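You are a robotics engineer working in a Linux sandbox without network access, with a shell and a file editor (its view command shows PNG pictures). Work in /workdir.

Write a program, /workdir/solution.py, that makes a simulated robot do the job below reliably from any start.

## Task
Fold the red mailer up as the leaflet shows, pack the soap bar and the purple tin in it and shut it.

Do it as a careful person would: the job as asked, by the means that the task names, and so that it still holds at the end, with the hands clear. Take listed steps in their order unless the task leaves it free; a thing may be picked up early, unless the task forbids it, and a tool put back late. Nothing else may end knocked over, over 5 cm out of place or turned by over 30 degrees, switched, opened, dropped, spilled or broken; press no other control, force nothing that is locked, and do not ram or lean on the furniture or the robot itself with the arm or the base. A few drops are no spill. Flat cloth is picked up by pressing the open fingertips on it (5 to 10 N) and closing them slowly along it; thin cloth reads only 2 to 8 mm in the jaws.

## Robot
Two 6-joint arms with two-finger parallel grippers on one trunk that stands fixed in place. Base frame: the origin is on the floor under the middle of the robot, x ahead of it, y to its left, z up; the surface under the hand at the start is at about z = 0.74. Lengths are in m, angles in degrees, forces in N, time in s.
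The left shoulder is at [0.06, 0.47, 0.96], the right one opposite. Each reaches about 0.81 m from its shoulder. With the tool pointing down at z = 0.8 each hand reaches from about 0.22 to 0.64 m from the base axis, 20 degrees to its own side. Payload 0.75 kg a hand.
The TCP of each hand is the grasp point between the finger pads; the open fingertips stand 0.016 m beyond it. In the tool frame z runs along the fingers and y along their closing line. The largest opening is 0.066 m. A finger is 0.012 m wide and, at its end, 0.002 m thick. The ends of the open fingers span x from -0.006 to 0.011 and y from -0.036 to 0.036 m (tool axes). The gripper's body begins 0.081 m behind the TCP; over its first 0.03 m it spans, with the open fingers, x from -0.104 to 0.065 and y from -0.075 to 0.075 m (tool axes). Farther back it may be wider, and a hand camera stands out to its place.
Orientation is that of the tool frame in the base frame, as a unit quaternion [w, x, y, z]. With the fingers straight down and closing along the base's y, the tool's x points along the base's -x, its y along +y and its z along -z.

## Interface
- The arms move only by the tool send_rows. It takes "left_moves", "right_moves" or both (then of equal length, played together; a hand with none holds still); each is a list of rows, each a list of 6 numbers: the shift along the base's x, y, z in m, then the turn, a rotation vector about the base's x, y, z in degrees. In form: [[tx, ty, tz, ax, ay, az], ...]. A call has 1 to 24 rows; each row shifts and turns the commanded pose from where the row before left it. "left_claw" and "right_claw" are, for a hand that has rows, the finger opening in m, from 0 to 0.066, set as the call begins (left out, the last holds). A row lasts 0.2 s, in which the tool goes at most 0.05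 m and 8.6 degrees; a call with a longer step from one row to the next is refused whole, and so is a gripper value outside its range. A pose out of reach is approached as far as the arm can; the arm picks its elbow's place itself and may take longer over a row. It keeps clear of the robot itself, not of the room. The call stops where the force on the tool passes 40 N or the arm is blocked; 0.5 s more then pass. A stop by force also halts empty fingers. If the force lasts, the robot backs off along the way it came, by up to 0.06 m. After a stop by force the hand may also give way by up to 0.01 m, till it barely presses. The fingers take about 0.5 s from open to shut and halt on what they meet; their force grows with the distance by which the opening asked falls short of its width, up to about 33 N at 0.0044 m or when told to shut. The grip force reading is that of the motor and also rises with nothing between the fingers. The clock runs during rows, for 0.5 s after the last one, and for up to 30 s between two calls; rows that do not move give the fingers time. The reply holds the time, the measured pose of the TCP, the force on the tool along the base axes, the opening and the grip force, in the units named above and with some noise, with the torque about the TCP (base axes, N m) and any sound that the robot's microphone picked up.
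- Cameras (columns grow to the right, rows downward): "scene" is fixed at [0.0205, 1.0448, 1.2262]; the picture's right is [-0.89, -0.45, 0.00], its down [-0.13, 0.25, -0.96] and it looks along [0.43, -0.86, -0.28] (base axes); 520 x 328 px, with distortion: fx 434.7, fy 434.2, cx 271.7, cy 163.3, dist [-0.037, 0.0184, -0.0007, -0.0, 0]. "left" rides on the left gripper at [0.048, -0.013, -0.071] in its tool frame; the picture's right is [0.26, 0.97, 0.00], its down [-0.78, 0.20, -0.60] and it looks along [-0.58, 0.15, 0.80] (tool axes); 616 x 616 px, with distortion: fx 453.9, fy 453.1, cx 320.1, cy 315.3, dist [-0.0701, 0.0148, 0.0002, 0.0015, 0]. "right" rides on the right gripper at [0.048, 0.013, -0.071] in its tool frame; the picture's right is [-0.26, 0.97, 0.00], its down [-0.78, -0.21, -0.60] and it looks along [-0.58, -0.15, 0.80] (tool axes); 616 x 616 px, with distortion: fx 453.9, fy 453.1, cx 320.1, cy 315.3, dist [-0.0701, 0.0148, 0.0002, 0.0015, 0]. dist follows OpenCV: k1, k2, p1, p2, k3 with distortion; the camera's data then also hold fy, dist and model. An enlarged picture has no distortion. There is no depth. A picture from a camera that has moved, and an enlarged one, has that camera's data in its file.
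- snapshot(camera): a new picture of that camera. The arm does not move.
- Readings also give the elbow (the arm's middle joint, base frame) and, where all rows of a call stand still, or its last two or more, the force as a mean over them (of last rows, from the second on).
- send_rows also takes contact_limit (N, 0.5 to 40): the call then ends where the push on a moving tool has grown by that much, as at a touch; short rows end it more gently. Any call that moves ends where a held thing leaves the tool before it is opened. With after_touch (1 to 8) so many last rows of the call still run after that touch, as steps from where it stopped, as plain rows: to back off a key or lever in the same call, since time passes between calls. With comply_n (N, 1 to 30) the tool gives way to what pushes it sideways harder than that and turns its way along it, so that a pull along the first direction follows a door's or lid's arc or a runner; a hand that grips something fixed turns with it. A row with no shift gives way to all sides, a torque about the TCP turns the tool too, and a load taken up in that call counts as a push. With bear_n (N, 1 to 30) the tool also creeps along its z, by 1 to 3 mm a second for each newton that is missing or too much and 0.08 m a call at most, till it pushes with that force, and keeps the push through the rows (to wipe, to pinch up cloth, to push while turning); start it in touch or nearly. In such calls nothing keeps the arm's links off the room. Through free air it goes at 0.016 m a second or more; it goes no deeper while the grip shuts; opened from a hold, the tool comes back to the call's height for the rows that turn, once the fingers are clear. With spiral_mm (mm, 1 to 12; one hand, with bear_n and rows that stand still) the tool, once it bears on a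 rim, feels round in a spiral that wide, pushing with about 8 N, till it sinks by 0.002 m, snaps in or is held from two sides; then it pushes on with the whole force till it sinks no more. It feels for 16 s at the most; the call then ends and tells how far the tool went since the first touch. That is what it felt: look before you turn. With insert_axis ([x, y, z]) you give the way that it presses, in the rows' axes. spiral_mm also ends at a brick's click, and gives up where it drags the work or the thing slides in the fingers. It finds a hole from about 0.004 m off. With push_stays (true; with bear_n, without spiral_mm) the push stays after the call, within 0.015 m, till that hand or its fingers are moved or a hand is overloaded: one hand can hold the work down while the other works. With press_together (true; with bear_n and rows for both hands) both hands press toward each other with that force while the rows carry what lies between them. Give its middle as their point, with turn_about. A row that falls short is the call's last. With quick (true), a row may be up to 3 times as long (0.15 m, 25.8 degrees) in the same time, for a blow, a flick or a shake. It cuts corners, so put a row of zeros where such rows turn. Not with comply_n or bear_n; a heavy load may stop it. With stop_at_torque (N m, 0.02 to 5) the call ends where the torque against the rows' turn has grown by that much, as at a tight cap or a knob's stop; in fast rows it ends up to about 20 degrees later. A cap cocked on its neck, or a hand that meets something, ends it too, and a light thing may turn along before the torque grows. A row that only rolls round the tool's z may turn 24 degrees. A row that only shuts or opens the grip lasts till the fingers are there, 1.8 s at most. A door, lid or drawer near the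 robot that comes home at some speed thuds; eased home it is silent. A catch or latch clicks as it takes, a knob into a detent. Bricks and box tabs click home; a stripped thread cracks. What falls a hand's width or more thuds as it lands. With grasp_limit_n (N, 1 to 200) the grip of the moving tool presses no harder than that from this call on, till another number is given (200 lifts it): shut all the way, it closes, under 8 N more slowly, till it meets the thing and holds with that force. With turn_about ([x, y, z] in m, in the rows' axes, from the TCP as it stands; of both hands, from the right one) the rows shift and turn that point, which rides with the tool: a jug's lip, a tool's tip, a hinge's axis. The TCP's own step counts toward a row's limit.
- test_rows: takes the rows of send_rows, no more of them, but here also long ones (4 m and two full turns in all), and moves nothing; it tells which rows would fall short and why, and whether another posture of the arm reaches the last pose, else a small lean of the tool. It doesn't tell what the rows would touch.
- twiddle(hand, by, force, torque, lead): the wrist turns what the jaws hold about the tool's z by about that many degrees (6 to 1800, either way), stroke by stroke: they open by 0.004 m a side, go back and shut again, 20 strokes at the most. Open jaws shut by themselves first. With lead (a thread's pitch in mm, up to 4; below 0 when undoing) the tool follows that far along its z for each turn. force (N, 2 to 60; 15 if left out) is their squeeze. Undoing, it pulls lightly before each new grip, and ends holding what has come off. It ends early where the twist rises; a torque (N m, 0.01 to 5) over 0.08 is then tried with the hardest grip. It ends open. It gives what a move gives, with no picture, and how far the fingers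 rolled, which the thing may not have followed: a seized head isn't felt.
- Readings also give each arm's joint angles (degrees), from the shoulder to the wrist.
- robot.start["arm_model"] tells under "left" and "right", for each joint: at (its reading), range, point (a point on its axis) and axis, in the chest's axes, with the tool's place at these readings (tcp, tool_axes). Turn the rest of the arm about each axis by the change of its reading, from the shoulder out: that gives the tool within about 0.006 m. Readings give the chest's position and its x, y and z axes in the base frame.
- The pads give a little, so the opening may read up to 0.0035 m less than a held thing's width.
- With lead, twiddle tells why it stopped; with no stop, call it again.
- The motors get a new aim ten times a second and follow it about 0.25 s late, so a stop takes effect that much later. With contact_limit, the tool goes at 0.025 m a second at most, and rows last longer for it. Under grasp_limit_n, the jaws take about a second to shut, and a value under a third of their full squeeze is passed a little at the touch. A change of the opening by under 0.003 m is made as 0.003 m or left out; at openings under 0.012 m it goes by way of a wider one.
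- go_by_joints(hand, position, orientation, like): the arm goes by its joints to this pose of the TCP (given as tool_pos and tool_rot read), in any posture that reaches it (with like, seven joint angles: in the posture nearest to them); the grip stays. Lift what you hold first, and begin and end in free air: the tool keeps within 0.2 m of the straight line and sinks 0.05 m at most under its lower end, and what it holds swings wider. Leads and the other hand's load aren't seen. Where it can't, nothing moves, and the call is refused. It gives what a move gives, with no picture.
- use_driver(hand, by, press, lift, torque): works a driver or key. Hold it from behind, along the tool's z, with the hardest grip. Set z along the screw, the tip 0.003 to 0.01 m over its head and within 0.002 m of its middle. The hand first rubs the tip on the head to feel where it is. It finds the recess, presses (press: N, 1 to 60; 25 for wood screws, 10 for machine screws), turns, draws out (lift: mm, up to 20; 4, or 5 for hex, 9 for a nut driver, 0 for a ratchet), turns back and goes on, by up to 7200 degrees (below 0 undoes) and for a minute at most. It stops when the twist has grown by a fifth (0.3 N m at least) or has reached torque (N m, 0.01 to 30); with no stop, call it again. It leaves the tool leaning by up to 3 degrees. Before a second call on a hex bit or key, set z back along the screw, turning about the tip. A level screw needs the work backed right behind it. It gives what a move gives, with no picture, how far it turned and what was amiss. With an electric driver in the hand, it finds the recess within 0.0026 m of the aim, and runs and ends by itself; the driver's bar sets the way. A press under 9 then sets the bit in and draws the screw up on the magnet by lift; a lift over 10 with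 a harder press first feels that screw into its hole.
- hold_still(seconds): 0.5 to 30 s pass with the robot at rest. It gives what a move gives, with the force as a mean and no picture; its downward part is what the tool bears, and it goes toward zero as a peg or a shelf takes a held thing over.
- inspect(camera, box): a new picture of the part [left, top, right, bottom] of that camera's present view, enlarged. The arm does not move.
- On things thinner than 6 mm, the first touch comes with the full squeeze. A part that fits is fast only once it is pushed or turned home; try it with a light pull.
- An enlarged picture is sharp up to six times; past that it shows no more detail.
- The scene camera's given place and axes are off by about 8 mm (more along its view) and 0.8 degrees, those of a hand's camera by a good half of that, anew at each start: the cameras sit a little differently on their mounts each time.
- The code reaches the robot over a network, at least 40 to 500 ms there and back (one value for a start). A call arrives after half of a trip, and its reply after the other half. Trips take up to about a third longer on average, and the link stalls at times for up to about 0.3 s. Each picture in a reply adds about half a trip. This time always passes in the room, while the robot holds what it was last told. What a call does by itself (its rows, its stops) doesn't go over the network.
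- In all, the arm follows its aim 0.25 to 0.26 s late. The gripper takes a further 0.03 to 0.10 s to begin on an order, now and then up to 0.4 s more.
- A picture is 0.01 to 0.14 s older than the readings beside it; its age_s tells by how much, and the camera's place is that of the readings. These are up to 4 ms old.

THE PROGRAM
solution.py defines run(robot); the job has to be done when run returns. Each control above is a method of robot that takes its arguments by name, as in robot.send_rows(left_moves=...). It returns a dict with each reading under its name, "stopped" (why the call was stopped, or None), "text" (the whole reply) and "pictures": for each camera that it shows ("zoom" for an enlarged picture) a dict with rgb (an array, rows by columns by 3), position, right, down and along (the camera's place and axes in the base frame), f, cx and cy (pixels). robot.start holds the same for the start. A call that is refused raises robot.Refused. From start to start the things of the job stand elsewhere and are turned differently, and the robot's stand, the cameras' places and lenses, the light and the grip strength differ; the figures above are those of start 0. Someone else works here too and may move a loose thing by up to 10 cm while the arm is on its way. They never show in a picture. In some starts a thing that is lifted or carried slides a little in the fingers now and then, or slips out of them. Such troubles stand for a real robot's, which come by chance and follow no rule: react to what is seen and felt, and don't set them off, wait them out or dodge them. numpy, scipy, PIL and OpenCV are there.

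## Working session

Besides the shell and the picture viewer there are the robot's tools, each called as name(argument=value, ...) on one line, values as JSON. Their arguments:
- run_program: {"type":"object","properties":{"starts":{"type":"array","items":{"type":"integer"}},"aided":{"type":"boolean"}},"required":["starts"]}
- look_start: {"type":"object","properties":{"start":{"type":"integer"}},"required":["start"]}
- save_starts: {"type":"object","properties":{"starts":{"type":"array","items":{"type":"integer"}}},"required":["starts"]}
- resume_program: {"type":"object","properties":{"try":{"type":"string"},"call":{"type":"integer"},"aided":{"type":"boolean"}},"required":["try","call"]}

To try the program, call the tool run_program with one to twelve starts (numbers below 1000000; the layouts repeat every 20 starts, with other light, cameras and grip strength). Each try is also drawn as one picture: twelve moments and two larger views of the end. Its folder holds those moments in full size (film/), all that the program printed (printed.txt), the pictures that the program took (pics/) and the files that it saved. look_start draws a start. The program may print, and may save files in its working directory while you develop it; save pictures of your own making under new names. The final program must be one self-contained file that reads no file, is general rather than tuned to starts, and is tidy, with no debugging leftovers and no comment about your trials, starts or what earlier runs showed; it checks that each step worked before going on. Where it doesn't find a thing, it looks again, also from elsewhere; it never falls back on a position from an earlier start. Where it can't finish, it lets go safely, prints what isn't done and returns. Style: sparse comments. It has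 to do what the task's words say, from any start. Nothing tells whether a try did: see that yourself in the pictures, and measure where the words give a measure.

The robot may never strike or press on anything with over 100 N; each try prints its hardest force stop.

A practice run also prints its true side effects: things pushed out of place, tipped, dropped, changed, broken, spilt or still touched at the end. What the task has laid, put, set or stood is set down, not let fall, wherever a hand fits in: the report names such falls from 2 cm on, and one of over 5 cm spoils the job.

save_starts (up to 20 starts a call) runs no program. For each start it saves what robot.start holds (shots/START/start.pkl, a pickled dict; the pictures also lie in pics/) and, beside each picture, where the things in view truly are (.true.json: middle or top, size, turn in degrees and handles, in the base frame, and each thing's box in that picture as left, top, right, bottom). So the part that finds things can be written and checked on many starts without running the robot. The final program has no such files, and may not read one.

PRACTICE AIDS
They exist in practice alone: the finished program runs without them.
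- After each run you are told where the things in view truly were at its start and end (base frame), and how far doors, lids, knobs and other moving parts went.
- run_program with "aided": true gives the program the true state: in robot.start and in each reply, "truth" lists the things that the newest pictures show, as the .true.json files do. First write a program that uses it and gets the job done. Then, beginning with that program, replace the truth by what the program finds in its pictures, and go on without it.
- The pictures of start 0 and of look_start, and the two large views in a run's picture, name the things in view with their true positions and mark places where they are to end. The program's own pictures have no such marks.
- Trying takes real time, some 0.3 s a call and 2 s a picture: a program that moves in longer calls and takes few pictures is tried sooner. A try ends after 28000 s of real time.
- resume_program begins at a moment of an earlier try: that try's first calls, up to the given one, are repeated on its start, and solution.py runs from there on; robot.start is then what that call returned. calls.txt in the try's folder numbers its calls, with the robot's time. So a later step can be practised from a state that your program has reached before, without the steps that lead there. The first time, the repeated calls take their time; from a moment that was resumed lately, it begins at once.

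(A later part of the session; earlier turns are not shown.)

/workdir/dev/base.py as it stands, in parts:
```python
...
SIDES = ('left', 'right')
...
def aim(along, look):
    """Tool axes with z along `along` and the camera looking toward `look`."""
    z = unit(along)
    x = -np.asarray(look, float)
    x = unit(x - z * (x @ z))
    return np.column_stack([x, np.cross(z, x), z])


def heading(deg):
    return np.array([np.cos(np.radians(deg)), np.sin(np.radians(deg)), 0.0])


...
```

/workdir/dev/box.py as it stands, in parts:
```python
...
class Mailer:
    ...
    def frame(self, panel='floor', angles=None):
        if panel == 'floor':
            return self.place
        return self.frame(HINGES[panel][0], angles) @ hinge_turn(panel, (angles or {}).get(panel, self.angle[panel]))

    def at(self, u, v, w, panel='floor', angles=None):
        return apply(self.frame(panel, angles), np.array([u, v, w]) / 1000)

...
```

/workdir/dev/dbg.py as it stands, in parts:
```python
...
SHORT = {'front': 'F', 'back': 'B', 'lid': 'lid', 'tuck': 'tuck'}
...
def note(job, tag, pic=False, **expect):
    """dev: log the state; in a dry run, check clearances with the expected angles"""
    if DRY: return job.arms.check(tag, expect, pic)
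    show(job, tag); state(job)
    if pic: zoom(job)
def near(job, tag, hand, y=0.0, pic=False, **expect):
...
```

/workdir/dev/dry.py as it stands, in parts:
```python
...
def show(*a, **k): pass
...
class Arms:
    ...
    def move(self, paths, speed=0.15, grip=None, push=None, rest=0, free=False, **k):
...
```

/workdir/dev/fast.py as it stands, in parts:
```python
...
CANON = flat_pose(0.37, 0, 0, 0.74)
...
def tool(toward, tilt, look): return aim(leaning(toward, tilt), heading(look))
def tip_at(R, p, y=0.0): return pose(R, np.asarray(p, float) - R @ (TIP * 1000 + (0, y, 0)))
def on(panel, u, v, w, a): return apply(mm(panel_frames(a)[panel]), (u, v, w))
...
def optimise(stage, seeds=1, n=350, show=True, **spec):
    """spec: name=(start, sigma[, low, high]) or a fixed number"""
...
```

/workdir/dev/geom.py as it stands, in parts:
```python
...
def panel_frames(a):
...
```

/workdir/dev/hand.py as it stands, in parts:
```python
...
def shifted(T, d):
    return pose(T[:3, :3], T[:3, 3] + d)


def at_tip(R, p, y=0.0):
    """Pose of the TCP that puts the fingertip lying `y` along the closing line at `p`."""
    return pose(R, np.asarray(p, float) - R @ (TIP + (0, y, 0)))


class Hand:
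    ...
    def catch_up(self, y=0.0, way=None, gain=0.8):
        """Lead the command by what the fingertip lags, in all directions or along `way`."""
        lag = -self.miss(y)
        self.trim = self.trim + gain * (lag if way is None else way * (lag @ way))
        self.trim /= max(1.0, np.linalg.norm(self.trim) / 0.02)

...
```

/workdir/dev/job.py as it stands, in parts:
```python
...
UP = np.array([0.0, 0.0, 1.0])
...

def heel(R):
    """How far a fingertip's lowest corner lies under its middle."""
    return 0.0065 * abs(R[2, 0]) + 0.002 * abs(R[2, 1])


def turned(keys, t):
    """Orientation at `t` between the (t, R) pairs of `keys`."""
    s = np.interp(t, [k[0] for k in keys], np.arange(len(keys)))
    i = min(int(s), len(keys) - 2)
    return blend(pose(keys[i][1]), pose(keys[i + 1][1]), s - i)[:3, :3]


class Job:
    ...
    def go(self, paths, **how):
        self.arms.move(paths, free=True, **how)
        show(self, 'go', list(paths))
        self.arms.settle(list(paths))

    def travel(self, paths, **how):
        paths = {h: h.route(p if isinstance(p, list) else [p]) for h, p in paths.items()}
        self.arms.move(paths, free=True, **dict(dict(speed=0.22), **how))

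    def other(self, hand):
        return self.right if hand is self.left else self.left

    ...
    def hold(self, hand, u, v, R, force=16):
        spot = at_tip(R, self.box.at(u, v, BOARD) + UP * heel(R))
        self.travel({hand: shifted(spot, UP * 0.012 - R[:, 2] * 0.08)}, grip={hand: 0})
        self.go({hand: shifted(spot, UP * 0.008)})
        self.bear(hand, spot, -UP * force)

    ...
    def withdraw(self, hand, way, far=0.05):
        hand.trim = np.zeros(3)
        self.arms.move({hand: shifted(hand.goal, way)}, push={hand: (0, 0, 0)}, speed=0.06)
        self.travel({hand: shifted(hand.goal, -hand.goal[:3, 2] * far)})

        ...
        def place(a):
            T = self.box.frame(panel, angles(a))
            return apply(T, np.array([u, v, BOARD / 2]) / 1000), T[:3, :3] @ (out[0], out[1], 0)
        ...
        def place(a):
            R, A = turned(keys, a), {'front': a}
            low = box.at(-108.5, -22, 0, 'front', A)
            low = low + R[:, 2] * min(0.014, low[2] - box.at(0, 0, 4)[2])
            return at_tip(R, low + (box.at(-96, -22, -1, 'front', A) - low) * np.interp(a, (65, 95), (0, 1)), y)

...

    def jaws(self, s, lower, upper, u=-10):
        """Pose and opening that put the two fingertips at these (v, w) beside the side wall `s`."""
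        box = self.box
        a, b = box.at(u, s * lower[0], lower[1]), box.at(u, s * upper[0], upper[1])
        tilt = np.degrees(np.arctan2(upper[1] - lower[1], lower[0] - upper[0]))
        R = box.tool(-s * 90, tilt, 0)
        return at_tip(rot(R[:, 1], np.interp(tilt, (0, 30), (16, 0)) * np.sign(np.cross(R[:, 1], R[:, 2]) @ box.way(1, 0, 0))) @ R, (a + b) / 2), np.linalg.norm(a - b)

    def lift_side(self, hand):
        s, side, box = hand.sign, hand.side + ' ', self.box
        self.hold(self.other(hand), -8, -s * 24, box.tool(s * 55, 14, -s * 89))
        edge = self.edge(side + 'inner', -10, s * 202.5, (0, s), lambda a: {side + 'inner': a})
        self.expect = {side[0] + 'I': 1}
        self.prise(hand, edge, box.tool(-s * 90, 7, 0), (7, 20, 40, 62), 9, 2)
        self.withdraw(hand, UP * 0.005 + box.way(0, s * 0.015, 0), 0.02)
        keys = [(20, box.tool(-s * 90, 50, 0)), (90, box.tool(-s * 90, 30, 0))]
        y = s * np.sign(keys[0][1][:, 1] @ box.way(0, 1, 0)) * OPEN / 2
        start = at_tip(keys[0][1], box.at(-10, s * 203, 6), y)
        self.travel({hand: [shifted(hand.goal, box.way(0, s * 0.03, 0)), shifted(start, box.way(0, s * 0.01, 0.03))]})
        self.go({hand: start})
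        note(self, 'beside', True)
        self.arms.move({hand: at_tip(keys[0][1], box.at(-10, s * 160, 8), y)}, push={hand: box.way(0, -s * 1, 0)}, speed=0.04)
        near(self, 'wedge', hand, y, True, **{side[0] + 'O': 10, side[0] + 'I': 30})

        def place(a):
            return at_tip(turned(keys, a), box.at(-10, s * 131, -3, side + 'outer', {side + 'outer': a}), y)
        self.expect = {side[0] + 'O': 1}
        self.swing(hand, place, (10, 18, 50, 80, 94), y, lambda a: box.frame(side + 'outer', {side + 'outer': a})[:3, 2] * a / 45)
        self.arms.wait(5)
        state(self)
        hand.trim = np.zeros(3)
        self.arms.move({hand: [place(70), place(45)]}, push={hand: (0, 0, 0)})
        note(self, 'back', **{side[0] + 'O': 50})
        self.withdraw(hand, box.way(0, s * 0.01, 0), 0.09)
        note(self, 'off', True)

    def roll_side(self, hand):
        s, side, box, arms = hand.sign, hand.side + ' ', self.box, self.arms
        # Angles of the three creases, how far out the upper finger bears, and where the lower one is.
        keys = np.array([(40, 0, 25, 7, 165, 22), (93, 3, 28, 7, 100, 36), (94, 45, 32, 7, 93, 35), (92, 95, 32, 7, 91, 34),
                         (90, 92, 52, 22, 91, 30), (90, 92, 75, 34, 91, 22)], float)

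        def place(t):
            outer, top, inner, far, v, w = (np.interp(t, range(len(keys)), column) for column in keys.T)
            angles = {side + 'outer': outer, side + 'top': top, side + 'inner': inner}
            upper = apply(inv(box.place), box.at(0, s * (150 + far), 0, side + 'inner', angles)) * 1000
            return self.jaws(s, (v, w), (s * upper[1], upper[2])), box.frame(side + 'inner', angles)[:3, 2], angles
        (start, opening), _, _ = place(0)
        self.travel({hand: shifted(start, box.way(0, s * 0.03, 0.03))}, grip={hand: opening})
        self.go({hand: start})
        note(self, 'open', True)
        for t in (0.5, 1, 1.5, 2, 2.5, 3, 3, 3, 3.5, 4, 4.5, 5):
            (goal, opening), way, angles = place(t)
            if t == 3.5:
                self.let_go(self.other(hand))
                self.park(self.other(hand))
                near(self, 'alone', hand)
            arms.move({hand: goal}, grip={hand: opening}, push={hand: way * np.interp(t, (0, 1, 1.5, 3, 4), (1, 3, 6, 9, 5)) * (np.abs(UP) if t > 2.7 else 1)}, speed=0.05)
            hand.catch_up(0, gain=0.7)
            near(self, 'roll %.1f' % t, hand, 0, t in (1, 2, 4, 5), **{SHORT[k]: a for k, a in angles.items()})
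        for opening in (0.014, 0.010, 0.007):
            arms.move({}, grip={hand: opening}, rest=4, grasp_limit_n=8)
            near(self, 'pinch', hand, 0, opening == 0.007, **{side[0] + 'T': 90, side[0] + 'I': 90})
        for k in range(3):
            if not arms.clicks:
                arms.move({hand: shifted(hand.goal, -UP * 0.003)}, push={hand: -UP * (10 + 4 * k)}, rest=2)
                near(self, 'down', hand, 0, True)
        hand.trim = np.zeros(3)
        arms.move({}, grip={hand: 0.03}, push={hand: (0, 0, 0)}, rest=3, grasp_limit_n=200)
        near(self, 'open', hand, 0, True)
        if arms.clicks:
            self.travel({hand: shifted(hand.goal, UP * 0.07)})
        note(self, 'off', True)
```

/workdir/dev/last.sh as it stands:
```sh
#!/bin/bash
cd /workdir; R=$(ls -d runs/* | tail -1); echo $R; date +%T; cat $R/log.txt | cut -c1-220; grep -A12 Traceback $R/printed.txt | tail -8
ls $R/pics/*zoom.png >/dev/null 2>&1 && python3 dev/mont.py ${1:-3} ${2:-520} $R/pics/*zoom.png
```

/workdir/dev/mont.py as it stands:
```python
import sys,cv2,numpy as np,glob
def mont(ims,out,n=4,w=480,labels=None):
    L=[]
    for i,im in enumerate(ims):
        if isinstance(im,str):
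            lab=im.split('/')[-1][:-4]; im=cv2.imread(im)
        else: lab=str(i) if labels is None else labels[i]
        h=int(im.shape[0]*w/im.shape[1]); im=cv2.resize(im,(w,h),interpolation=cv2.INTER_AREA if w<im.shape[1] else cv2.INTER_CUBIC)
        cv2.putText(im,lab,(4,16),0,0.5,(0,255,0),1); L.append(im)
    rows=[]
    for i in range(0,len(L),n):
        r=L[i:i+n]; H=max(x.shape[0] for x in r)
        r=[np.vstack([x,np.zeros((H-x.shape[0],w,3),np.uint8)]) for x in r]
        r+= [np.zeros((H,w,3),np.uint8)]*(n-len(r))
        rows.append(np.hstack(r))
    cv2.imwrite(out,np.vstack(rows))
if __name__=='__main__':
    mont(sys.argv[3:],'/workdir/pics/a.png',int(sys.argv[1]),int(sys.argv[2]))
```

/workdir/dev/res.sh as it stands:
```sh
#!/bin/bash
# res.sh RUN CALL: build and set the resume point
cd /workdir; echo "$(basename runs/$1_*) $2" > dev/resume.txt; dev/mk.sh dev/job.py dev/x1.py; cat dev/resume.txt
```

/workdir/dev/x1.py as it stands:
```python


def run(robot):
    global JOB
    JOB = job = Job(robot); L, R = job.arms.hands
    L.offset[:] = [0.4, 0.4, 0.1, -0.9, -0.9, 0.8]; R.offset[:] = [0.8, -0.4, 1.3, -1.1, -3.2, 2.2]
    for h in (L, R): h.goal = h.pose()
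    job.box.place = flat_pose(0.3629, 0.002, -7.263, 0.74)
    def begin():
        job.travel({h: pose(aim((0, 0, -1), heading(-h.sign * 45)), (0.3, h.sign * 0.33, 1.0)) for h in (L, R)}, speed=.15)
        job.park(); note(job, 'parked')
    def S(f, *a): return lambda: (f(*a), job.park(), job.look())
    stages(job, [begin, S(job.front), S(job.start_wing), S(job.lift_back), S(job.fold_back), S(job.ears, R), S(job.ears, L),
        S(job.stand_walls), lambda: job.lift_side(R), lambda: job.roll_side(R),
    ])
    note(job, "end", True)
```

```bash
cd /workdir; python3 - <<'E'
s=open('dev/job.py').read()
a=s.index("    def jaws("); b=s.index("    def lift_side(")
s=s[:a]+s[b:]
s=s.replace('''def heel(R):
    """How far a fingertip's lowest corner lies under its middle."""
    return 0.0065 * abs(R[2, 0]) + 0.002 * abs(R[2, 1])''','''def heel(R, way=UP):
    """How far a fingertip's corner stands out from its middle, along `way`."""
    return 0.0065 * abs(R[:, 0] @ way) + 0.002 * abs(R[:, 1] @ way)''')
s=s.replace("self.hold(self.other(hand), -8, -s * 24, box.tool(s * 55, 14, -s * 89))","self.hold(self.other(hand), -18, -s * 40, box.tool(s * 55, 16, s * 98))")
s=s.replace("(90, box.tool(-s * 90, 30, 0))]","(90, box.tool(-s * 90, 45, 0))]")
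a=s.index("    def roll_side(")
s=s[:a]+'''    def roll_side(self, hand):
        s, side, box, arms, helper = hand.sign, hand.side + ' ', self.box, self.arms, self.other(hand)
        keys = np.array([(42, 0, 22), (92, 4, 26), (93, 30, 40), (89, 55, 38), (89, 70, 65), (90, 88, 92)], float)

        def spot(t, u, far, R):
            angles = {side + n: np.interp(t, range(len(keys)), column) for n, column in zip(('outer', 'top', 'inner'), keys.T)}
            way = box.frame(side + 'inner', angles)[:3, 2]
            return at_tip(R, box.at(u, s * (150 + far), 0, side + 'inner', angles) - way * heel(R, way)), way, {SHORT[k]: a for k, a in angles.items()}
        R = box.tool(-s * 90, 62, 0)
        start = spot(0, 15, 10, R)[0]
        self.travel({hand: shifted(start, box.way(0, s * 0.03, 0.03))}, grip={hand: 0})
        self.go({hand: start})
        note(self, 'beside')
        for t in (0.5, 1, 1.5, 2, 2.5, 3):
            goal, way, angles = spot(t, 15, 10, R)
            arms.move({hand: goal}, push={hand: way * np.interp(t, (0, 1, 1.5, 3), (1, 3, 6, 9))}, speed=0.05)
            hand.catch_up(0, gain=0.7)
            near(self, 'crease %.1f' % t, hand, 0, t in (1, 2, 3), **angles)
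        for _ in range(2):
            arms.move({}, push={hand: -UP * 12}, rest=1)
            hand.catch_up(0, box.way(0, 1, 0))
            near(self, 'press', hand)
        turns = [(3, box.tool(s * 62, 22, s * 98)), (5, box.tool(s * 85, 36, s * 98))]
        start = spot(3, -27, 38, turns[0][1])[0]
        arms.move({helper: shifted(helper.goal, UP * 0.012)}, push={helper: (0, 0, 0)}, speed=0.05)
        self.go({helper: [shifted(start, box.way(0, -s * 0.05, 0.02)), shifted(start, UP * 0.015)]})
        near(self, 'helper', hand, 0, True)
        for t in (3, 3.5, 4, 4.5, 4.8, 5):
            goal, way, angles = spot(t, -27, 38, turned(turns, t))
            arms.move({helper: goal}, push={helper: way * 3 - UP}, speed=0.05)
            helper.catch_up(0, way)
            hand.catch_up(0, box.way(0, 1, 0))
            near(self, 'roll %.1f' % t, helper, 0, t in (4, 5), **angles)
            show(self, '   ', [hand])
        for force in (16, 20, 24):
            if not arms.clicks:
                arms.move({}, push={hand: -UP * force + box.way(0, -s * 4, 0), helper: way * 5 - UP * 3}, rest=2)
                near(self, 'home', helper, 0, True)
                show(self, '   ', [hand])
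        helper.trim = np.zeros(3)
        arms.move({helper: shifted(helper.goal, -way * 0.015)}, push={helper: (0, 0, 0)}, speed=0.05)
        near(self, 'free', helper)
        if arms.clicks:
            self.withdraw(helper, UP * 0.005, 0.09)
            self.withdraw(hand, UP * 0.015)
        note(self, 'off', True)
'''
open('dev/job.py','w').write(s)
E
python3 dev/dry.py dev/job.py dev/x1.py 8 | cut -c1-200; dev/res.sh 032 319
```

```text
over             l box 2 f-1-lFe@0.8; l table 24 block-@0.0; r box 6 f-1-rt2@1.0 | q [45, 28, 113, 8, 34, 46]
down             l box 2 f-1-lFe@0.5; r box 5 f+1-rT@0.5 | q [45, 29, 113, 8, 33, 46]
in               l box 2 f-1-lFe@1.0; r box -1 f-1-rI@1.0 | q [46, 30, 111, 8, 34, 47]
at 7             l box 2 f-1-lFe@1.0; r box -2 f-1-rI@1.0 | q [46, 29, 111, 7, 35, 47]
at 20            l box 2 f-1-lFe@1.0; r box -2 f-1-rI@1.0 | q [46, 28, 110, 7, 37, 48]
at 40            l box 2 f-1-lFe@0.5; r box -2 f-1-rI@0.5 | q [47, 26, 108, 6, 40, 49]
at 62            l box 2 f-1-lFe@0.5; r box -2 f-1-rI@0.5 | q [48, 27, 105, 6, 43, 51]
off              l box 2 f-1-lFe@1.0; r box 24 f+1-rFe@1.0 | q [48, 25, 106, 6, 44, 51]
beside           l box 2 f-1-lFe@0.1; r box 10 f-1-rt2@0.9 | q [27, 28, 135, 109, 42, -69]
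wedge            l box 2 f-1-lFe@0.3; r box 9 f-1-rI@1.0 | q [34, 30, 129, 112, 39, -64]
at 18            l box 2 f-1-lFe@0.3; r box -3 f-1-rI@1.0 | q [38, 31, 125, 112, 36, -60]
at 50            l box 2 f-1-lFe@0.5; r box 2 f-1-rT@0.5 | q [40, 27, 122, 104, 32, -49]
at 80            l box 2 f-1-lFe@0.5; r box 2 f+1-rt2@1.0; hands 21 block-f+1@1.0 | q [42, 27, 118, 95, 28, -37]
at 94            l box 2 f-1-lFe@1.0; r box -4 f+1-rt2@1.0; hands 10 block-f+1@1.0 | q [44, 27, 116, 92, 26, -32]
back             l box 2 f-1-lFe@0.3; r box 1 f+1-rt2@0.3; hands 22 block-f+1@0.3 | q [39, 28, 123, 106, 32, -51]
off              l box 2 f-1-lFe@0.1; r box 14 f+1-rt2@0.6 | q [29, 11, 134, 88, 37, -40]
beside           l box 2 f-1-lFe@0.2; r box 9 f+1-rI@1.0; r table 25 rail-@1.0 | q [27, 34, 128, 114, 53, -71]
crease 0.5       l box 2 f-1-lFe@0.3; r box -1 f+1-rI@1.0 | q [31, 32, 125, 114, 50, -66]
crease 1.0       l box 2 f-1-lFe@0.3; r box -1 f+1-rI@0.7 | q [35, 33, 120, 116, 47, -62]
crease 1.5       l box 2 f-1-lFe@1.0; r box -1 f-1-rI@1.0 | q [36, 33, 119, 116, 46, -62]
crease 2.0       l box 2 f-1-lFe@1.0; r box -1 f-1-rI@1.0 | q [36, 34, 119, 117, 46, -62]
crease 2.5       l box 2 f-1-lFe@1.0; r box -1 f-1-rI@1.0 | q [36, 34, 119, 117, 46, -63]
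crease 3.0       l box 2 f-1-lFe@1.0; r box -1 f-1-rI@1.0 | q [36, 35, 119, 117, 46, -63]
press            l box 2 f-1-lFe@1.0; r box -1 f-1-rI@1.0 | q
press            l box 2 f-1-lFe@1.0; r box -1 f-1-rI@1.0 | q
helper           l box 8 f-1-lFe@0.1; r box -1 f-1-rI@0.1 | q [61, 38, 79, 5, 41, -49]
roll 3.0         l box -1 f-1-rI@1.0; r box -1 f-1-rI@0.5 | q [61, 40, 80, 5, 39, -49]
roll 3.5         l box -1 f-1-rI@1.0; r box 0 f-1-rI@0.5 | q [60, 41, 82, 13, 33, -58]
roll 4.0         l box -1 f-1-rI@1.0; r box 1 f-1-rT@1.0; hands 30 block-rail@1.0 | q [58, 42, 83, 24, 30, -67]
roll 4.5         l box -0 f+1-rI@1.0; r box 2 f-1-rT@1.0; hands 26 block-rail@1.0 | q [57, 45, 83, 35, 29, -78]
roll 4.8         l box -0 f+1-rI@1.0; r box 3 f-1-rT@1.0; hands 22 f+1-f+1@1.0 | q [57, 46, 82, 41, 28, -84]
roll 5.0         l box -0 f+1-rI@1.0; r box 3 f-1-rT@1.0; hands 20 f+1-f+1@1.0 | q [57, 47, 82, 45, 29, -88]
free             l box 7 f+1-rI@0.5; r box 3 f-1-rT@0.5; hands 24 f+1-f+1@0.5 | q [56, 45, 85, 48, 28, -92]
off              l box 10 f-1-F@0.1; r box 3 f-1-rT@0.1; hands 28 f+1-f+1@0.1 | q [30, 25, 126, 109, 48, -59]
032_start1 319
```

```bash
cd /workdir; python3 - <<'E'
s=open('dev/job.py').read()
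s=s.replace("self.hold(self.other(hand), -18, -s * 40, box.tool(s * 55, 16, s * 98))","self.hold(self.other(hand), -14, -s * 28, box.tool(s * 65, 18, s * 98))")
s=s.replace("(90, box.tool(-s * 90, 45, 0))]","(80, box.tool(-s * 90, 38, 0))]").replace("(10, 18, 50, 80, 94)","(10, 18, 50, 80)").replace("[place(70), place(45)]","[place(60), place(38)]").replace("'O': 50})","'O': 43})")
s=s.replace("[(42, 0, 22), (92","[(35, 0, 22), (92")
open('dev/job.py','w').write(s)
E
python3 dev/dry.py dev/job.py dev/x1.py 8 over "at 80" back off beside "crease 1" helper| cut -c1-200; dev/res.sh 032 319
```

```text
over             l box 4 f-1-lT@0.0; l table 24 block-@0.0; r box 6 f-1-rt2@1.0 | q [45, 28, 113, 8, 34, 46]
off              l box 9 f-1-lFe@1.0; r box 24 f+1-rFe@1.0 | q [48, 25, 106, 6, 44, 51]
beside           l box 9 f-1-lFe@0.1; r box 10 f-1-rt2@0.9 | q [27, 28, 135, 109, 42, -69]
at 80            l box 9 f-1-lFe@0.5; r box 3 f-1-rO@0.5; hands 8 block-f+1@1.0; r dq -15 -@1.0 | q [45, 26, 114, 70, 24, -10]
back             l box 9 f-1-lFe@0.3; r box 4 f-1-rO@0.3; hands 21 block-f+1@0.3 | q [40, 28, 123, 103, 31, -48]
off              l box 9 f-1-lFe@0.1; r box 13 f-1-rT@0.2 | q [29, 11, 133, 85, 36, -37]
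beside           l box 9 f-1-lFe@0.1; r box 9 f+1-rI@1.0; r table 19 rail-@1.0 | q [26, 35, 128, 114, 54, -72]
crease 1.0       l box 9 f-1-lFe@0.3; r box -1 f+1-rI@0.7 | q [35, 33, 120, 116, 47, -62]
crease 1.5       l box 9 f-1-lFe@1.0; r box -1 f-1-rI@1.0 | q [36, 33, 119, 116, 46, -62]
helper           l box 14 f-1-rI@1.0; r box -1 f-1-rI@0.1 | q [61, 38, 79, 5, 41, -49]
off              l box 10 f-1-F@0.1; r box 3 f-1-rT@0.1; hands 28 f+1-f+1@0.1 | q [30, 25, 126, 109, 48, -59]
032_start1 319
```

resume_program(try="runs/032_start1", call=319, aided=true)

```text
start 1: the program ran to its end; ended at 489 s after 113 calls; force stops 0; side effects: gift box right inner is still touched; gift box right roll is still touched; picture: runs/034_start1/film.png
truly, at the start (base frame, m): red mailer middle [0.363, 0.002, 0.741], turned -97.0 degrees; soap bar middle [0.655, 0.265, 0.749], turned -63.0 degrees; red mailer inside top [0.367, 0.001, 0.743], turned -97.0 degrees; purple tin middle [0.62, -0.215, 0.749], turned 115.0 degrees; red mailer right outer wall middle [0.348, -0.113, 0.741], turned to -0.0 degrees (shut 90.0, open 0.0); red mailer right wall top middle [0.345, -0.144, 0.741], turned to 0.0 degrees (shut 90.0, open 0.0); red mailer right front ear middle [0.27, -0.096, 0.741], turned to -0.0 degrees (shut 90.0, open 0.0); red mailer right inner wall middle [0.341, -0.174, 0.741], turned to 0.0 degrees (shut 90.0, open 0.0); red mailer right back ear middle [0.429, -0.116, 0.741], turned to 0.0 degrees (shut 90.0, open 0.0); red mailer front wall middle [0.282, 0.012, 0.741], turned to 0.0 degrees (shut 90.0, open 0.0); red mailer back wall middle [0.444, -0.008, 0.741], turned to -0.0 degrees (shut 90.0, open 0.0); red mailer right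 lid wing middle [0.512, -0.115, 0.741], turned to 0.0 degrees (shut 90.0, open 0.0); red mailer lid middle [0.523, -0.018, 0.741], turned to -0.0 degrees (shut 90.0, open 0.0); red mailer left outer wall middle [0.378, 0.117, 0.741], turned to -0.0 degrees (shut 90.0, open 0.0); red mailer left front ear middle [0.297, 0.12, 0.741], turned to -0.0 degrees (shut 90.0, open 0.0); red mailer left back ear middle [0.456, 0.1, 0.741], turned to 0.0 degrees (shut 90.0, open 0.0)
truly, at the end (base frame, m): red mailer middle [0.331, -0.026, 0.741], turned -51.0 degrees; red mailer inside top [0.334, -0.023, 0.743], turned -51.0 degrees; purple tin middle [0.62, -0.215, 0.749], turned 115.0 degrees; red mailer right wall top middle [0.382, -0.089, 0.799], turned to 41.6 degrees (shut 90.0, open 0.0); red mailer right inner wall middle [0.368, -0.072, 0.783], turned to 85.9 degrees (shut 90.0, open 0.0); red mailer right outer wall middle [0.385, -0.093, 0.769], turned to 94.7 degrees (shut 90.0, open 0.0); red mailer right back ear middle [0.412, -0.062, 0.773], turned to 104.6 degrees (shut 90.0, open 0.0); red mailer right front ear middle [0.349, -0.113, 0.773], turned to 104.9 degrees (shut 90.0, open 0.0); red mailer front wall middle [0.283, -0.065, 0.767], turned to 72.7 degrees (shut 90.0, open 0.0); red mailer right lid wing middle [0.451, -0.051, 0.848], turned to 29.3 degrees (shut 90.0, open 0.0); red mailer back wall middle [0.38, 0.013, 0.768], turned to 71.9 degrees (shut 90.0, open 0.0); red mailer lid middle [0.399, 0.028, 0.844], turned to 0.7 degrees (shut 90.0, open 0.0); red mailer left front ear middle [0.248, 0.015, 0.773], turned to 93.1 degrees (shut 90.0, open 0.0); red mailer left back ear middle [0.308, 0.066, 0.774], turned to 87.1 degrees (shut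 90.0, open 0.0); red mailer left outer wall middle [0.259, 0.065, 0.742], turned to 0.0 degrees (shut 90.0, open 0.0); red mailer tuck flap middle [0.417, 0.042, 0.917], turned to 0.0 degrees (shut 90.0, open 0.0)
truly, parts that move: red mailer right outer wall turns from 90 (shut) to 0 (open) degrees: -0 at the start, -0 to 98 on the way, 94.7 at the end; red mailer right wall top turns from 90 (shut) to 0 (open) degrees: 0 at the start, 0 to 54.9 on the way, 41.6 at the end; red mailer right front ear turns from 90 (shut) to 0 (open) degrees: -0 at the start, -0 to 135.6 on the way, 104.9 at the end; red mailer right inner wall turns from 90 (shut) to 0 (open) degrees: 0 at the start, 0 to 100.5 on the way, 85.9 at the end; red mailer right back ear turns from 90 (shut) to 0 (open) degrees: 0 at the start, 0 to 130.5 on the way, 104.6 at the end; red mailer front wall turns from 90 (shut) to 0 (open) degrees: 0 at the start, 0 to 92.2 on the way, 72.7 at the end; red mailer back wall turns from 90 (shut) to 0 (open) degrees: -0 at the start, -0 to 92.6 on the way, 71.9 at the end; red mailer right lid wing turns from 90 (shut) to 0 (open) degrees: 0 at the start, 0 to 29.4 on the way, 29.3 at the end
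```

```bash
cd /workdir; dev/last.sh 4 400 | sed 's/ ?.*//; s/ l[FB]e=[0-9]*//g; s/ rW=29//' | cut -c1-190 | grep -v ': go\|^[0-9]*: \(down\|in\|at 7\|at 20\|at 40\) r'
```

```text
runs/034_start1
23:01:11
328: over | l (-16 29 3) e(-2 1 0) F(-4 7 26) w0.0 | r (-8 -174 12) e(2 2 1) F(3 3 -3) w65.8  
329:       box (0.371 -0.006 0.741) -3.0 moved (0 0) 0.0 tilt 0 F=81 rFe=91 rBe=85
342: at 62 r (-13.1 -175.3 41.2) goal (-10 -173 43) F (-2 -5 2) w66 box (1 -0) 0.5  F=81 rFe=91 rBe=85 rO=6 rT=12 rI=43  
345:       box (0.372 -0.006 0.741) -2.5 moved (1 0) 0.5 tilt 0 F=81 B=80 rFe=91 rBe=85 rO=6 rT=12 rI=44
346: off | l (-16 29 3) e(-2 1 -0) F(-5 6 28) w0.0 | r (-10 -146 54) e(0 -1 -1) F(2 3 -3) w65.8  
347:       box (0.372 -0.006 0.741) -2.2 moved (1 0) 0.8 tilt 0 F=81 B=80 rFe=91 rBe=85 rO=13 rT=9 rI=36
354: beside | l (-16 29 3) e(-2 1 -0) F(-3 5 25) w0.0 | r (-10 -182 31) e(-0 -0 -1) F(1 -0 -2) w65.8  
355:       box (0.372 -0.006 0.741) -2.2 moved (1 0) 0.8 tilt 0 F=81 B=80 rFe=91 rBe=85 rI=21
358: wedge r (-9.9 -160.2 7.8) goal (-10 -160 8) F (-2 -3 1) w66 box (1 -0) 0.6  F=81 B=80 rFe=91 rBe=85 rO=5 rT=3 rI=25  
361: at 18 r (-9.2 -131.9 9.8) goal (-10 -130 10) F (-0 -4 -3) w66 box (1 -0) 0.6  F=81 B=80 rFe=91 rBe=85 rO=21 rT=2 rI=21  
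363: at 50 r (-9.9 -118.5 32.4) goal (-10 -119 31) F (-0 -0 -5) w66 box (1 -0) 0.6  F=81 B=80 rFe=91 rBe=85 rO=50 rI=21  
365: at 80 r (-10.0 -100.3 43.3) goal (-10 -100 43) F (-0 -3 -1) w66 box (1 -0) 0.6  F=81 B=79 rFe=91 rBe=86 rO=78 rI=20  
368:       box (0.372 -0.006 0.741) -2.4 moved (1 -0) 0.6 tilt 0 F=81 B=79 rFe=91 rBe=87 rO=81 rI=20
369: back | l (-15 29 3) e(-1 1 -0) F(-4 6 23) w0.0 | r (-11 -102 49) e(-1 0 0) F(0 0 1) w65.8  
370:       box (0.372 -0.006 0.741) -2.4 moved (1 -0) 0.6 tilt 0 F=81 B=79 rFe=91 rBe=85 rO=44 rI=20
372: off | l (-15 29 3) e(-1 1 -0) F(-3 6 24) w0.0 | r (-10 -176 113) e(0 2 2) F(2 1 -2) w65.8  
373:       box (0.373 -0.006 0.741) -2.4 moved (1 -0) 0.6 tilt 0 F=81 B=79 rFe=91 rBe=85 rO=44 rI=20
374: ==== checkpoint after stage 8
376: beside | l (-15 29 3) e(-1 1 -0) F(-4 4 24) w0.0 | r (15 -148 43) e(0 -1 -0) F(-3 -2 3) w0.0  
377:       box (0.373 -0.006 0.741) -2.4 moved (1 -0) 0.6 tilt 0 F=81 B=79 rFe=91 rBe=85 rO=44 rI=20
379: crease 0.5 r (15.2 -115.6 70.1) goal (15 -118 67) F (-0 -2 -2) w0 box (1 -0) 0.6  F=81 B=79 rFe=91 rBe=85 rO=67 rI=20  
381: crease 1.0 r (12.9 -83.0 68.7) goal (15 -82 72) F (-4 -6 2) w0 box (1 -0) 0.6  F=80 B=79 rFe=103 rBe=101 rO=92 rT=5 rI=23  
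384: crease 1.5 r (12.9 -78.3 67.5) goal (15 -77 71) F (-4 -6 4) w0 box (1 -0) 0.7  F=80 rFe=121 rBe=113 rO=94 rT=11 rI=30  
386: crease 2.0 r (13.0 -74.3 66.0) goal (15 -73 68) F (-4 -7 6) w0 box (1 -0) 0.7  F=79 rFe=135 rBe=129 rO=96 rT=16 rI=35  
389: crease 2.5 r (13.0 -72.2 65.5) goal (15 -73 66) F (-7 -4 8) w0 box (1 -0) 0.6  F=77 B=76 rFe=135 rBe=130 rO=98 rT=17 rI=37  
391: crease 3.0 r (13.3 -71.8 65.0) goal (15 -74 63) F (-6 -3 10) w0 box (1 -0) 0.6  F=75 B=74 rFe=132 rBe=128 rO=98 rT=18 rI=38  
394: press r (13.7 -72.2 64.8) goal (15 -74 63) F (-5 -1 13) w0 box (1 -0) 0.6  F=74 B=72 rFe=123 rBe=120 rO=97 rT=21 rI=40  
396: press r (13.7 -72.4 64.5) goal (15 -74 63) F (-4 1 12) w0 box (1 -0) 0.6  F=73 B=72 rFe=117 rBe=114 rO=97 rT=24 rI=40  
402: helper r (19.2 -76.8 62.5) goal (15 -74 63) F (-0 0 11) w0 box (1 -3) 3.0  F=72 B=71 rFe=111 rBe=107 rO=96 rT=34 rI=36  
405: roll 3.0 l (-29.1 -42.9 55.5) goal (-27 -46 63) F (-1 1 2) w0 box (1 -3) 3.0  F=72 B=71 rFe=104 rBe=104 rO=93 rT=54 rI=42  
405:     | r (19 -77 60) e(4 -4 -4) F(0 1 6) w0.0  
407: roll 3.5 l (-28.6 -45.7 47.2) goal (-27 -48 47) F (-1 1 3) w0 box (1 -3) 3.0  F=72 B=71 rFe=103 rBe=103 rO=93 rT=55 rI=52  
407:     | r (19 -78 59) e(4 -4 -4) F(1 -0 7) w0.0  
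409: roll 4.0 l (-28.0 -51.0 36.8) goal (-27 -53 35) F (-1 4 4) w0 box (1 -3) 3.0  F=72 B=70 rFe=102 rBe=102 rO=93 rT=46 rI=78  
410:     | r (19 -78 59) e(4 -4 -4) F(-2 -3 14) w0.0  
412: roll 4.5 l (-25.3 -62.9 31.7) goal (-27 -63 25) F (-6 16 11) w0 box (-1 -8) 8.0  F=72 B=71 rFe=101 rBe=101 rO=94 rT=39 rI=94  
412:     | r (24 -81 60) e(9 -7 -4) F(-3 -11 18) w0.0  
414: roll 4.8 l (-25.3 -75.3 30.6) goal (-27 -70 21) F (-7 13 12) w0 box (-12 -16) 17.7  F=72 B=71 rFe=100 rBe=100 rO=93 rT=37 rI=98  
414:     | r (25 -82 60) e(10 -9 -3) F(1 -8 11) w0.0  
416: roll 5.0 l (-25.1 -79.7 30.6) goal (-27 -75 19) F (-3 8 8) w0 box (-16 -19) 22.1  F=72 B=71 rFe=99 rBe=99 rO=93 rT=36 rI=100  
417:     | r (26 -83 60) e(11 -9 -3) F(1 -7 13) w0.0  
419: home l (-27.8 -80.1 28.6) goal (-27 -75 19) F (-1 2 10) w0 box (-39 -22) 41.5  F=72 B=71 rFe=100 rBe=100 rO=94 rT=35 rI=100  
420:     | r (21 -62 60) e(6 12 -4) F(-4 -15 18) w0.0  
422: home l (-27.7 -79.9 28.5) goal (-27 -75 19) F (-1 3 11) w0 box (-39 -22) 41.7  F=72 B=71 rFe=100 rBe=100 rO=94 rT=36 rI=99  
423:     | r (21 -62 60) e(6 12 -4) F(-1 -13 21) w0.0  
425: home l (-27.7 -79.8 28.4) goal (-27 -75 19) F (-1 2 11) w0 box (-39 -22) 41.7  F=72 B=72 rFe=101 rBe=100 rO=94 rT=37 rI=98  
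426:     | r (21 -62 60) e(6 12 -4) F(-1 -14 23) w0.0  
428: free l (-28.5 -64.0 25.1) goal (-27 -60 19) F (2 -4 1) w0 box (-39 -22) 41.7  F=73 B=72 rFe=105 rBe=104 rO=95 rT=40 rI=88  
428: off | l (-29 -64 25) e(-2 -4 6) F(1 -4 1) w0.0 | r (20 -61 59) e(5 13 -4) F(1 -9 19) w0.0  
429:       box (0.331 -0.026 0.741) 38.7 moved (-39 -22) 41.7 tilt 0 F=73 B=72 rFe=105 rBe=104 rO=95 rT=41 rI=87
430: ==== checkpoint after stage 9
430: end | l (-29 -64 25) e(-2 -4 6) F(1 -4 1) w0.0 | r (20 -61 59) e(5 13 -4) F(1 -9 19) w0.0  
431:       box (0.331 -0.026 0.741) 38.7 moved (-39 -22) 41.7 tilt 0 F=73 B=72 rFe=105 rBe=104 rO=95 rT=41 rI=86
```

```bash
cd /workdir; python3 dev/mont.py 3 520 $(ls runs/034_start1/pics/*zoom.png | sed -n '6,11p')
```

```text
(no output)
```

View /workdir/pics/a.png

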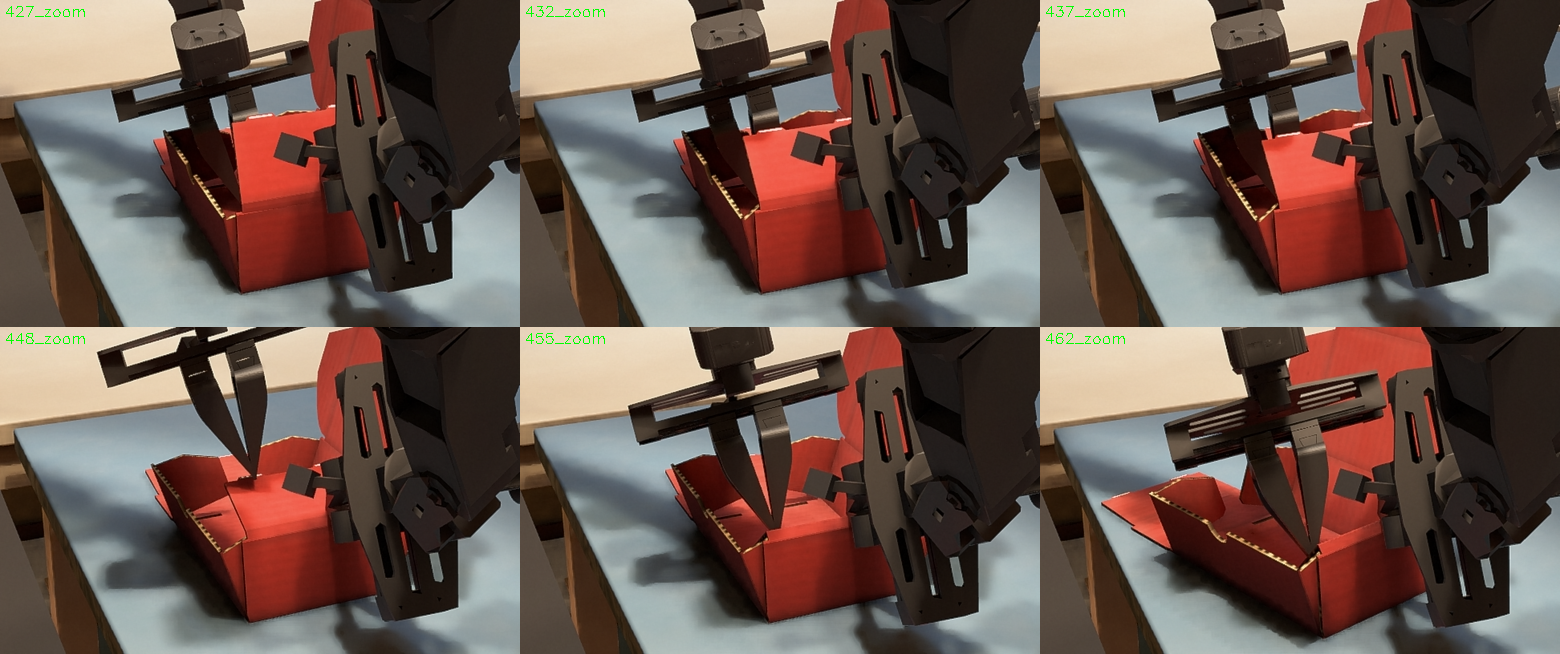

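```bash
cd /workdir
cat > dev/o7.py <<'E'
exec(open('/workdir/dev/fast.py').read())
def vec(a, b, look): return aim((np.tan(np.radians(a)), np.tan(np.radians(b)), -1), heading(look))
def sided(s, H, A): return {SIDES[s < 0]: A, SIDES[s > 0]: H}
def crease(u, hv, a, b, k, dy, W=80):
    for s, far in ((-1, (0, 0, 0)), (1, (90, 90, 90))):
        CANON[1, 3] = -s * dy / 1000
        c, o = 'lr'[s < 0], 'lr'[s > 0]
        A = dict(F=W, B=W, lFe=90, lBe=90, rFe=90, rBe=90, rW=29); A.update({o + 'O': far[0], o + 'T': far[1], o + 'I': far[2]})
        R = vec(a, s * b, s * k); H = tip_at(R, (u, s * hv, 3 + 6.5 * abs(R[2, 0]) + 2.5 * abs(R[2, 1]))), 0
        A1 = dict(A, **{c + 'T': 50, c + 'I': 32})
        TA = tip_at(tool(-s * 90, 62, 0), on(c + 'I', u, s * 158, -2, A1)), 0
        yield A1, sided(s, H, TA), {SIDES[s < 0]: {c + n: 't m f' for n in ('O', 'T', 'I')}, SIDES[s > 0]: {c + 'O': 't m', c + 'T': 't m'}}
for dy in eval(sys.argv[1]):
  for k in (-90, 90, 170):
    optimise(crease, 1, 200, u=(-20, 10, -40, 30), hv=(124, 5, 112, 134), a=(8, 8), b=(12, 8), k=(k, 30), dy=dy, x=372, y=0, yaw=-2)
E
(timeout 500 python3 dev/o7.py "(0,)" & timeout 500 python3 dev/o7.py "(35,)"; wait) 2>&1 | cut -c1-260
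```

```text
crease -22.7 dy=35 x=372 y=0 yaw=-2 u=-40 hv=124 a=13 b=8 k=-87 | -21 l table@1; -21 r table@0; -1 hands t+-t+@1; -1 hands t--t-@0; -0 l f+-rFe@0
crease -22.7 dy=0 x=372 y=0 yaw=-2 u=-40 hv=121 a=36 b=12 k=-65 | -21 l table@1; -21 r table@0; -2 l f+-rFe@0; -2 r f--lFe@1; -1 r q2@1
crease -22.7 dy=35 x=372 y=0 yaw=-2 u=-21 hv=130 a=10 b=19 k=78 | -21 l table@1; -21 r table@0; -4 hands t+-t+@1; -4 hands t--t-@0; -3 l f+-rFe@0
crease -22.7 dy=0 x=372 y=0 yaw=-2 u=-40 hv=130 a=13 b=20 k=86 | -21 l table@1; -21 r table@0; -5 l f+-rFe@0; -5 r f--lFe@1; -4 hands t+-t+@1
crease -22.7 dy=35 x=372 y=0 yaw=-2 u=-19 hv=129 a=25 b=12 k=176 | -21 l table@1; -21 r table@0; -2 hands m+-t+@0; -2 hands t+-m-@1; -0 l rail-F@0
crease -22.7 dy=0 x=372 y=0 yaw=-2 u=-27 hv=129 a=24 b=15 k=179 | -21 l table@1; -21 r table@0; -3 l f--rFe@0; -3 r f+-lFe@1; -2 r reach@1
```

```bash
cd /workdir; cat > dev/o7.py <<'E'
exec(open('/workdir/dev/fast.py').read())
def vec(a, b, look): return aim((np.tan(np.radians(a)), np.tan(np.radians(b)), -1), heading(look))
def sided(s, H, A): return {SIDES[s < 0]: A, SIDES[s > 0]: H}
def crease(u, hv, a, b, k, dy, ta, ka, aa, W=80):
    for s, far in ((-1, (0, 0, 0)), (1, (90, 90, 90))):
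        CANON[1, 3] = -s * dy / 1000
        c, o = 'lr'[s < 0], 'lr'[s > 0]
        A = dict(F=W, B=W, lFe=90, lBe=90, rFe=90, rBe=90, rW=29); A.update({o + 'O': far[0], o + 'T': far[1], o + 'I': far[2]})
        R = vec(a, s * b, s * k); H = tip_at(R, (u, s * hv, 3 + 6.5 * abs(R[2, 0]) + 2.5 * abs(R[2, 1]))), 0
        for T, I in ((14, 54), (50, 40)):
            A1 = dict(A, **{c + 'T': T, c + 'I': I}); Ra = vec(aa, -s * ta, s * ka); n = panel_frames(A1)[c + 'I'][:3, 2]
            TA = tip_at(Ra, on(c + 'I', u, s * 158, -6.5 * abs(Ra[:, 0] @ n) - 2.5 * abs(Ra[:, 1] @ n), A1)), 0
            yield A1, sided(s, H, TA), {SIDES[s < 0]: {c + 'O': 't m f', c + 'T': 't m f', c + 'I': 't m'}, SIDES[s > 0]: {c + 'O': 't m', c + 'T': 't m'}}
for ka in eval(sys.argv[1]):
  for k in (-80, 175):
    optimise(crease, 1, 200, u=(-25, 10, -40, 30), hv=(122, 5, 112, 134), a=(20, 8), b=(12, 8), k=(k, 30), dy=0, ta=(46, 4), ka=ka, aa=(0, 8), x=372, y=0, yaw=-2)
E
(timeout 500 python3 dev/o7.py "(0,)" & timeout 500 python3 dev/o7.py "(-90,)"; wait) 2>&1 | cut -c1-260
```

```text
crease -9.0 dy=0 ka=-90 x=372 y=0 yaw=-2 u=-40 hv=126 a=22 b=13 k=-85 ta=49 aa=-5 | -3 l f+-rFe@0; -3 r f--lFe@2; -3 hands t+-t+@3; -3 hands t--t+@1; -2 r reach@2
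crease -8.7 dy=0 ka=0 x=372 y=0 yaw=-2 u=-40 hv=122 a=33 b=12 k=-73 ta=49 aa=-1 | -3 l f--lI@2; -3 r f+-rI@0; -2 hands rail-rail@1; -2 l f+-F@0; -2 r f--F@2
crease -9.0 dy=0 ka=0 x=372 y=0 yaw=-2 u=-40 hv=126 a=31 b=16 k=283 ta=48 aa=-4 | -4 l f--lI@2; -4 r f+-rI@0; -3 hands t+-t+@3; -3 hands t--t-@1; -2 l f--rFe@0
crease -9.1 dy=0 ka=-90 x=372 y=0 yaw=-2 u=-34 hv=127 a=20 b=14 k=179 ta=52 aa=-1 | -3 r reach@2; -3 l f--rFe@0; -3 r f+-lFe@2; -2 r q2@2; -2 hands rail-rail@1
```

```bash
cd /workdir; cat > dev/o8.py <<'E'
exec(open('/workdir/dev/fast.py').read())
def vec(a, b, look): return aim((np.tan(np.radians(a)), np.tan(np.radians(b)), -1), heading(look))
def sided(s, H, A): return {SIDES[s < 0]: A, SIDES[s > 0]: H}
def top(ua, aa, ka, ub, to, tilt, k, W=80):
    for s, far in ((-1, (0, 0, 0)), (1, (90, 90, 90))):
        c, o = 'lr'[s < 0], 'lr'[s > 0]
        A = dict(F=W + 5, B=W + 5, lFe=90, lBe=90, rFe=90, rBe=90, rW=29); A.update({o + 'O': far[0], o + 'T': far[1], o + 'I': far[2], c + 'O': 90, c + 'T': 60, c + 'I': 100})
        R = tool(s * to, tilt, s * k); H = tip_at(R, (ub, s * (83 + 6 * (tilt > 45)), 62 + 6.5 * abs(R[2, 0]) + 2.5 * abs(R[2, 1]))), 0
        TA = tip_at(vec(aa, -s * 4, s * ka), (ua, s * 80, 25)), 22
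        yield A, sided(s, H, TA), {SIDES[s < 0]: {c + n: 't m f' for n in ('O', 'T', 'I', 'Fe', 'Be')}, SIDES[s > 0]: {c + n: 't m f' for n in ('O', 'T', 'I', 'Fe', 'Be')}}
P = dict(x=372, y=0, yaw=-2)
if sys.argv[1] == 'a':
  for k in (0, 180, 90):
    optimise(top, 1, 250, ua=(-25, 8, -33, 33), aa=(20, 8), ka=0, ub=(25, 8, -42, 42), to=(85, 10), tilt=(58, 6), k=(k, 30), **P)
else:
  for k in (-90, 180, 90):
    optimise(top, 1, 250, ua=(10, 8, -33, 33), aa=(10, 8), ka=0, ub=(-38, 8, -42, 42), to=(30, 20), tilt=(45, 10), k=(k, 30), **P)
E
(timeout 500 python3 dev/o8.py a & timeout 500 python3 dev/o8.py b; wait) 2>&1 | cut -c1-260
```

```text
top -13.5 ka=0 x=372 y=0 yaw=-2 ua=-33 aa=52 ub=24 to=76 tilt=61 k=-9 | -11 l f--F@1; -11 r f+-F@0; -8 l block-lid@0; -8 r block-lid@1; -3 l plat@1
top -24.5 ka=0 x=372 y=0 yaw=-2 ua=-5 aa=11 ub=-42 to=3 tilt=48 k=-89 | -23 hands cam-f+@1; -23 hands f--cam@0; -17 l block-lid@1; -17 r block-lid@0; -4 wrist-hand@0
top -14.3 ka=0 x=372 y=0 yaw=-2 ua=-18 aa=34 ub=20 to=86 tilt=57 k=205 | -11 hands rail-rail@0; -9 l cam-lid@0; -9 r cam-lid@1; -9 l f--F@1; -9 r f+-F@0
top -24.5 ka=0 x=372 y=0 yaw=-2 ua=14 aa=17 ub=-38 to=31 tilt=41 k=180 | -23 hands cam-f+@1; -23 hands f--cam@0; -16 l block-lid@1; -16 r block-lid@0; -15 l plat@0
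top -13.8 ka=0 x=372 y=0 yaw=-2 ua=-33 aa=38 ub=24 to=79 tilt=67 k=99 | -11 l f--F@1; -11 r f+-F@0; -9 l rail-lid@0; -9 r rail-lid@1; -5 r q4@1
top -25.3 ka=0 x=372 y=0 yaw=-2 ua=1 aa=12 ub=-40 to=23 tilt=49 k=80 | -24 hands rail-motor@0; -24 hands motor-rail@1; -17 l block-lid@1; -17 r block-lid@0; -12 wrist-hand@1
```

```bash
cd /workdir; cat > dev/o7.py <<'E'
exec(open('/workdir/dev/fast.py').read())
def vec(a, b, look): return aim((np.tan(np.radians(a)), np.tan(np.radians(b)), -1), heading(look))
def sided(s, H, A): return {SIDES[s < 0]: A, SIDES[s > 0]: H}
def crease(u, hv, a, k, ta, ka, aa, W=80):
    for s, far in ((-1, (0, 0, 0)), (1, (90, 90, 90))):
        c, o = 'lr'[s < 0], 'lr'[s > 0]
        A = dict(F=W, B=W, lFe=90, lBe=90, rFe=90, rBe=90, rW=29); A.update({o + 'O': far[0], o + 'T': far[1], o + 'I': far[2]})
        R = vec(a, 0, k); H = tip_at(R, (u, s * (hv - 33), 3 + 6.5 * abs(R[2, 0]))), 66
        for T, I in ((14, 54), (45, 40)):
            A1 = dict(A, **{c + 'T': T, c + 'I': I}); Ra = vec(aa, -s * ta, s * ka); n = panel_frames(A1)[c + 'I'][:3, 2]
            TA = tip_at(Ra, on(c + 'I', u, s * 158, -6.5 * abs(Ra[:, 0] @ n) - 2.5 * abs(Ra[:, 1] @ n), A1)), 0
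            yield A1, sided(s, H, TA), {SIDES[s < 0]: {c + 'O': 't m f', c + 'T': 't m f', c + 'I': 't m f'}, SIDES[s > 0]: {c + 'O': 't m', c + 'T': 't m', 'floor': 't m'}}
for ka in eval(sys.argv[1]):
  for k in (0, 180):
    optimise(crease, 1, 200, u=(-15, 10, -40, 30), hv=116, a=(20, 8), k=k, ta=(46, 4), ka=ka, aa=(0, 8), x=372, y=0, yaw=-2)
E
(timeout 500 python3 dev/o7.py "(0,)" & timeout 500 python3 dev/o7.py "(-90,)"; wait) 2>&1 | cut -c1-260
```

```text
crease -9.9 hv=116 k=0 ka=-90 x=372 y=0 yaw=-2 u=4 a=34 ta=44 aa=-13 | -5 r reach@2; -5 r q2@2; -3 l cam-F@0; -3 r cam-F@2; -2 l q2@0
crease -10.1 hv=116 k=0 ka=0 x=372 y=0 yaw=-2 u=5 a=34 ta=39 aa=-27 | -5 r reach@2; -5 r q2@2; -3 l cam-F@0; -3 r cam-F@2; -2 l q2@0
crease -9.8 hv=116 k=180 ka=-90 x=372 y=0 yaw=-2 u=10 a=36 ta=45 aa=0 | -5 r q2@2; -5 r reach@2; -3 l rail-F@0; -3 r rail-F@2; -2 l q2@0
crease -9.8 hv=116 k=180 ka=0 x=372 y=0 yaw=-2 u=7 a=34 ta=41 aa=-18 | -5 r q2@2; -5 r reach@2; -3 l f--F@0; -3 r f+-F@2; -2 l q2@0
```

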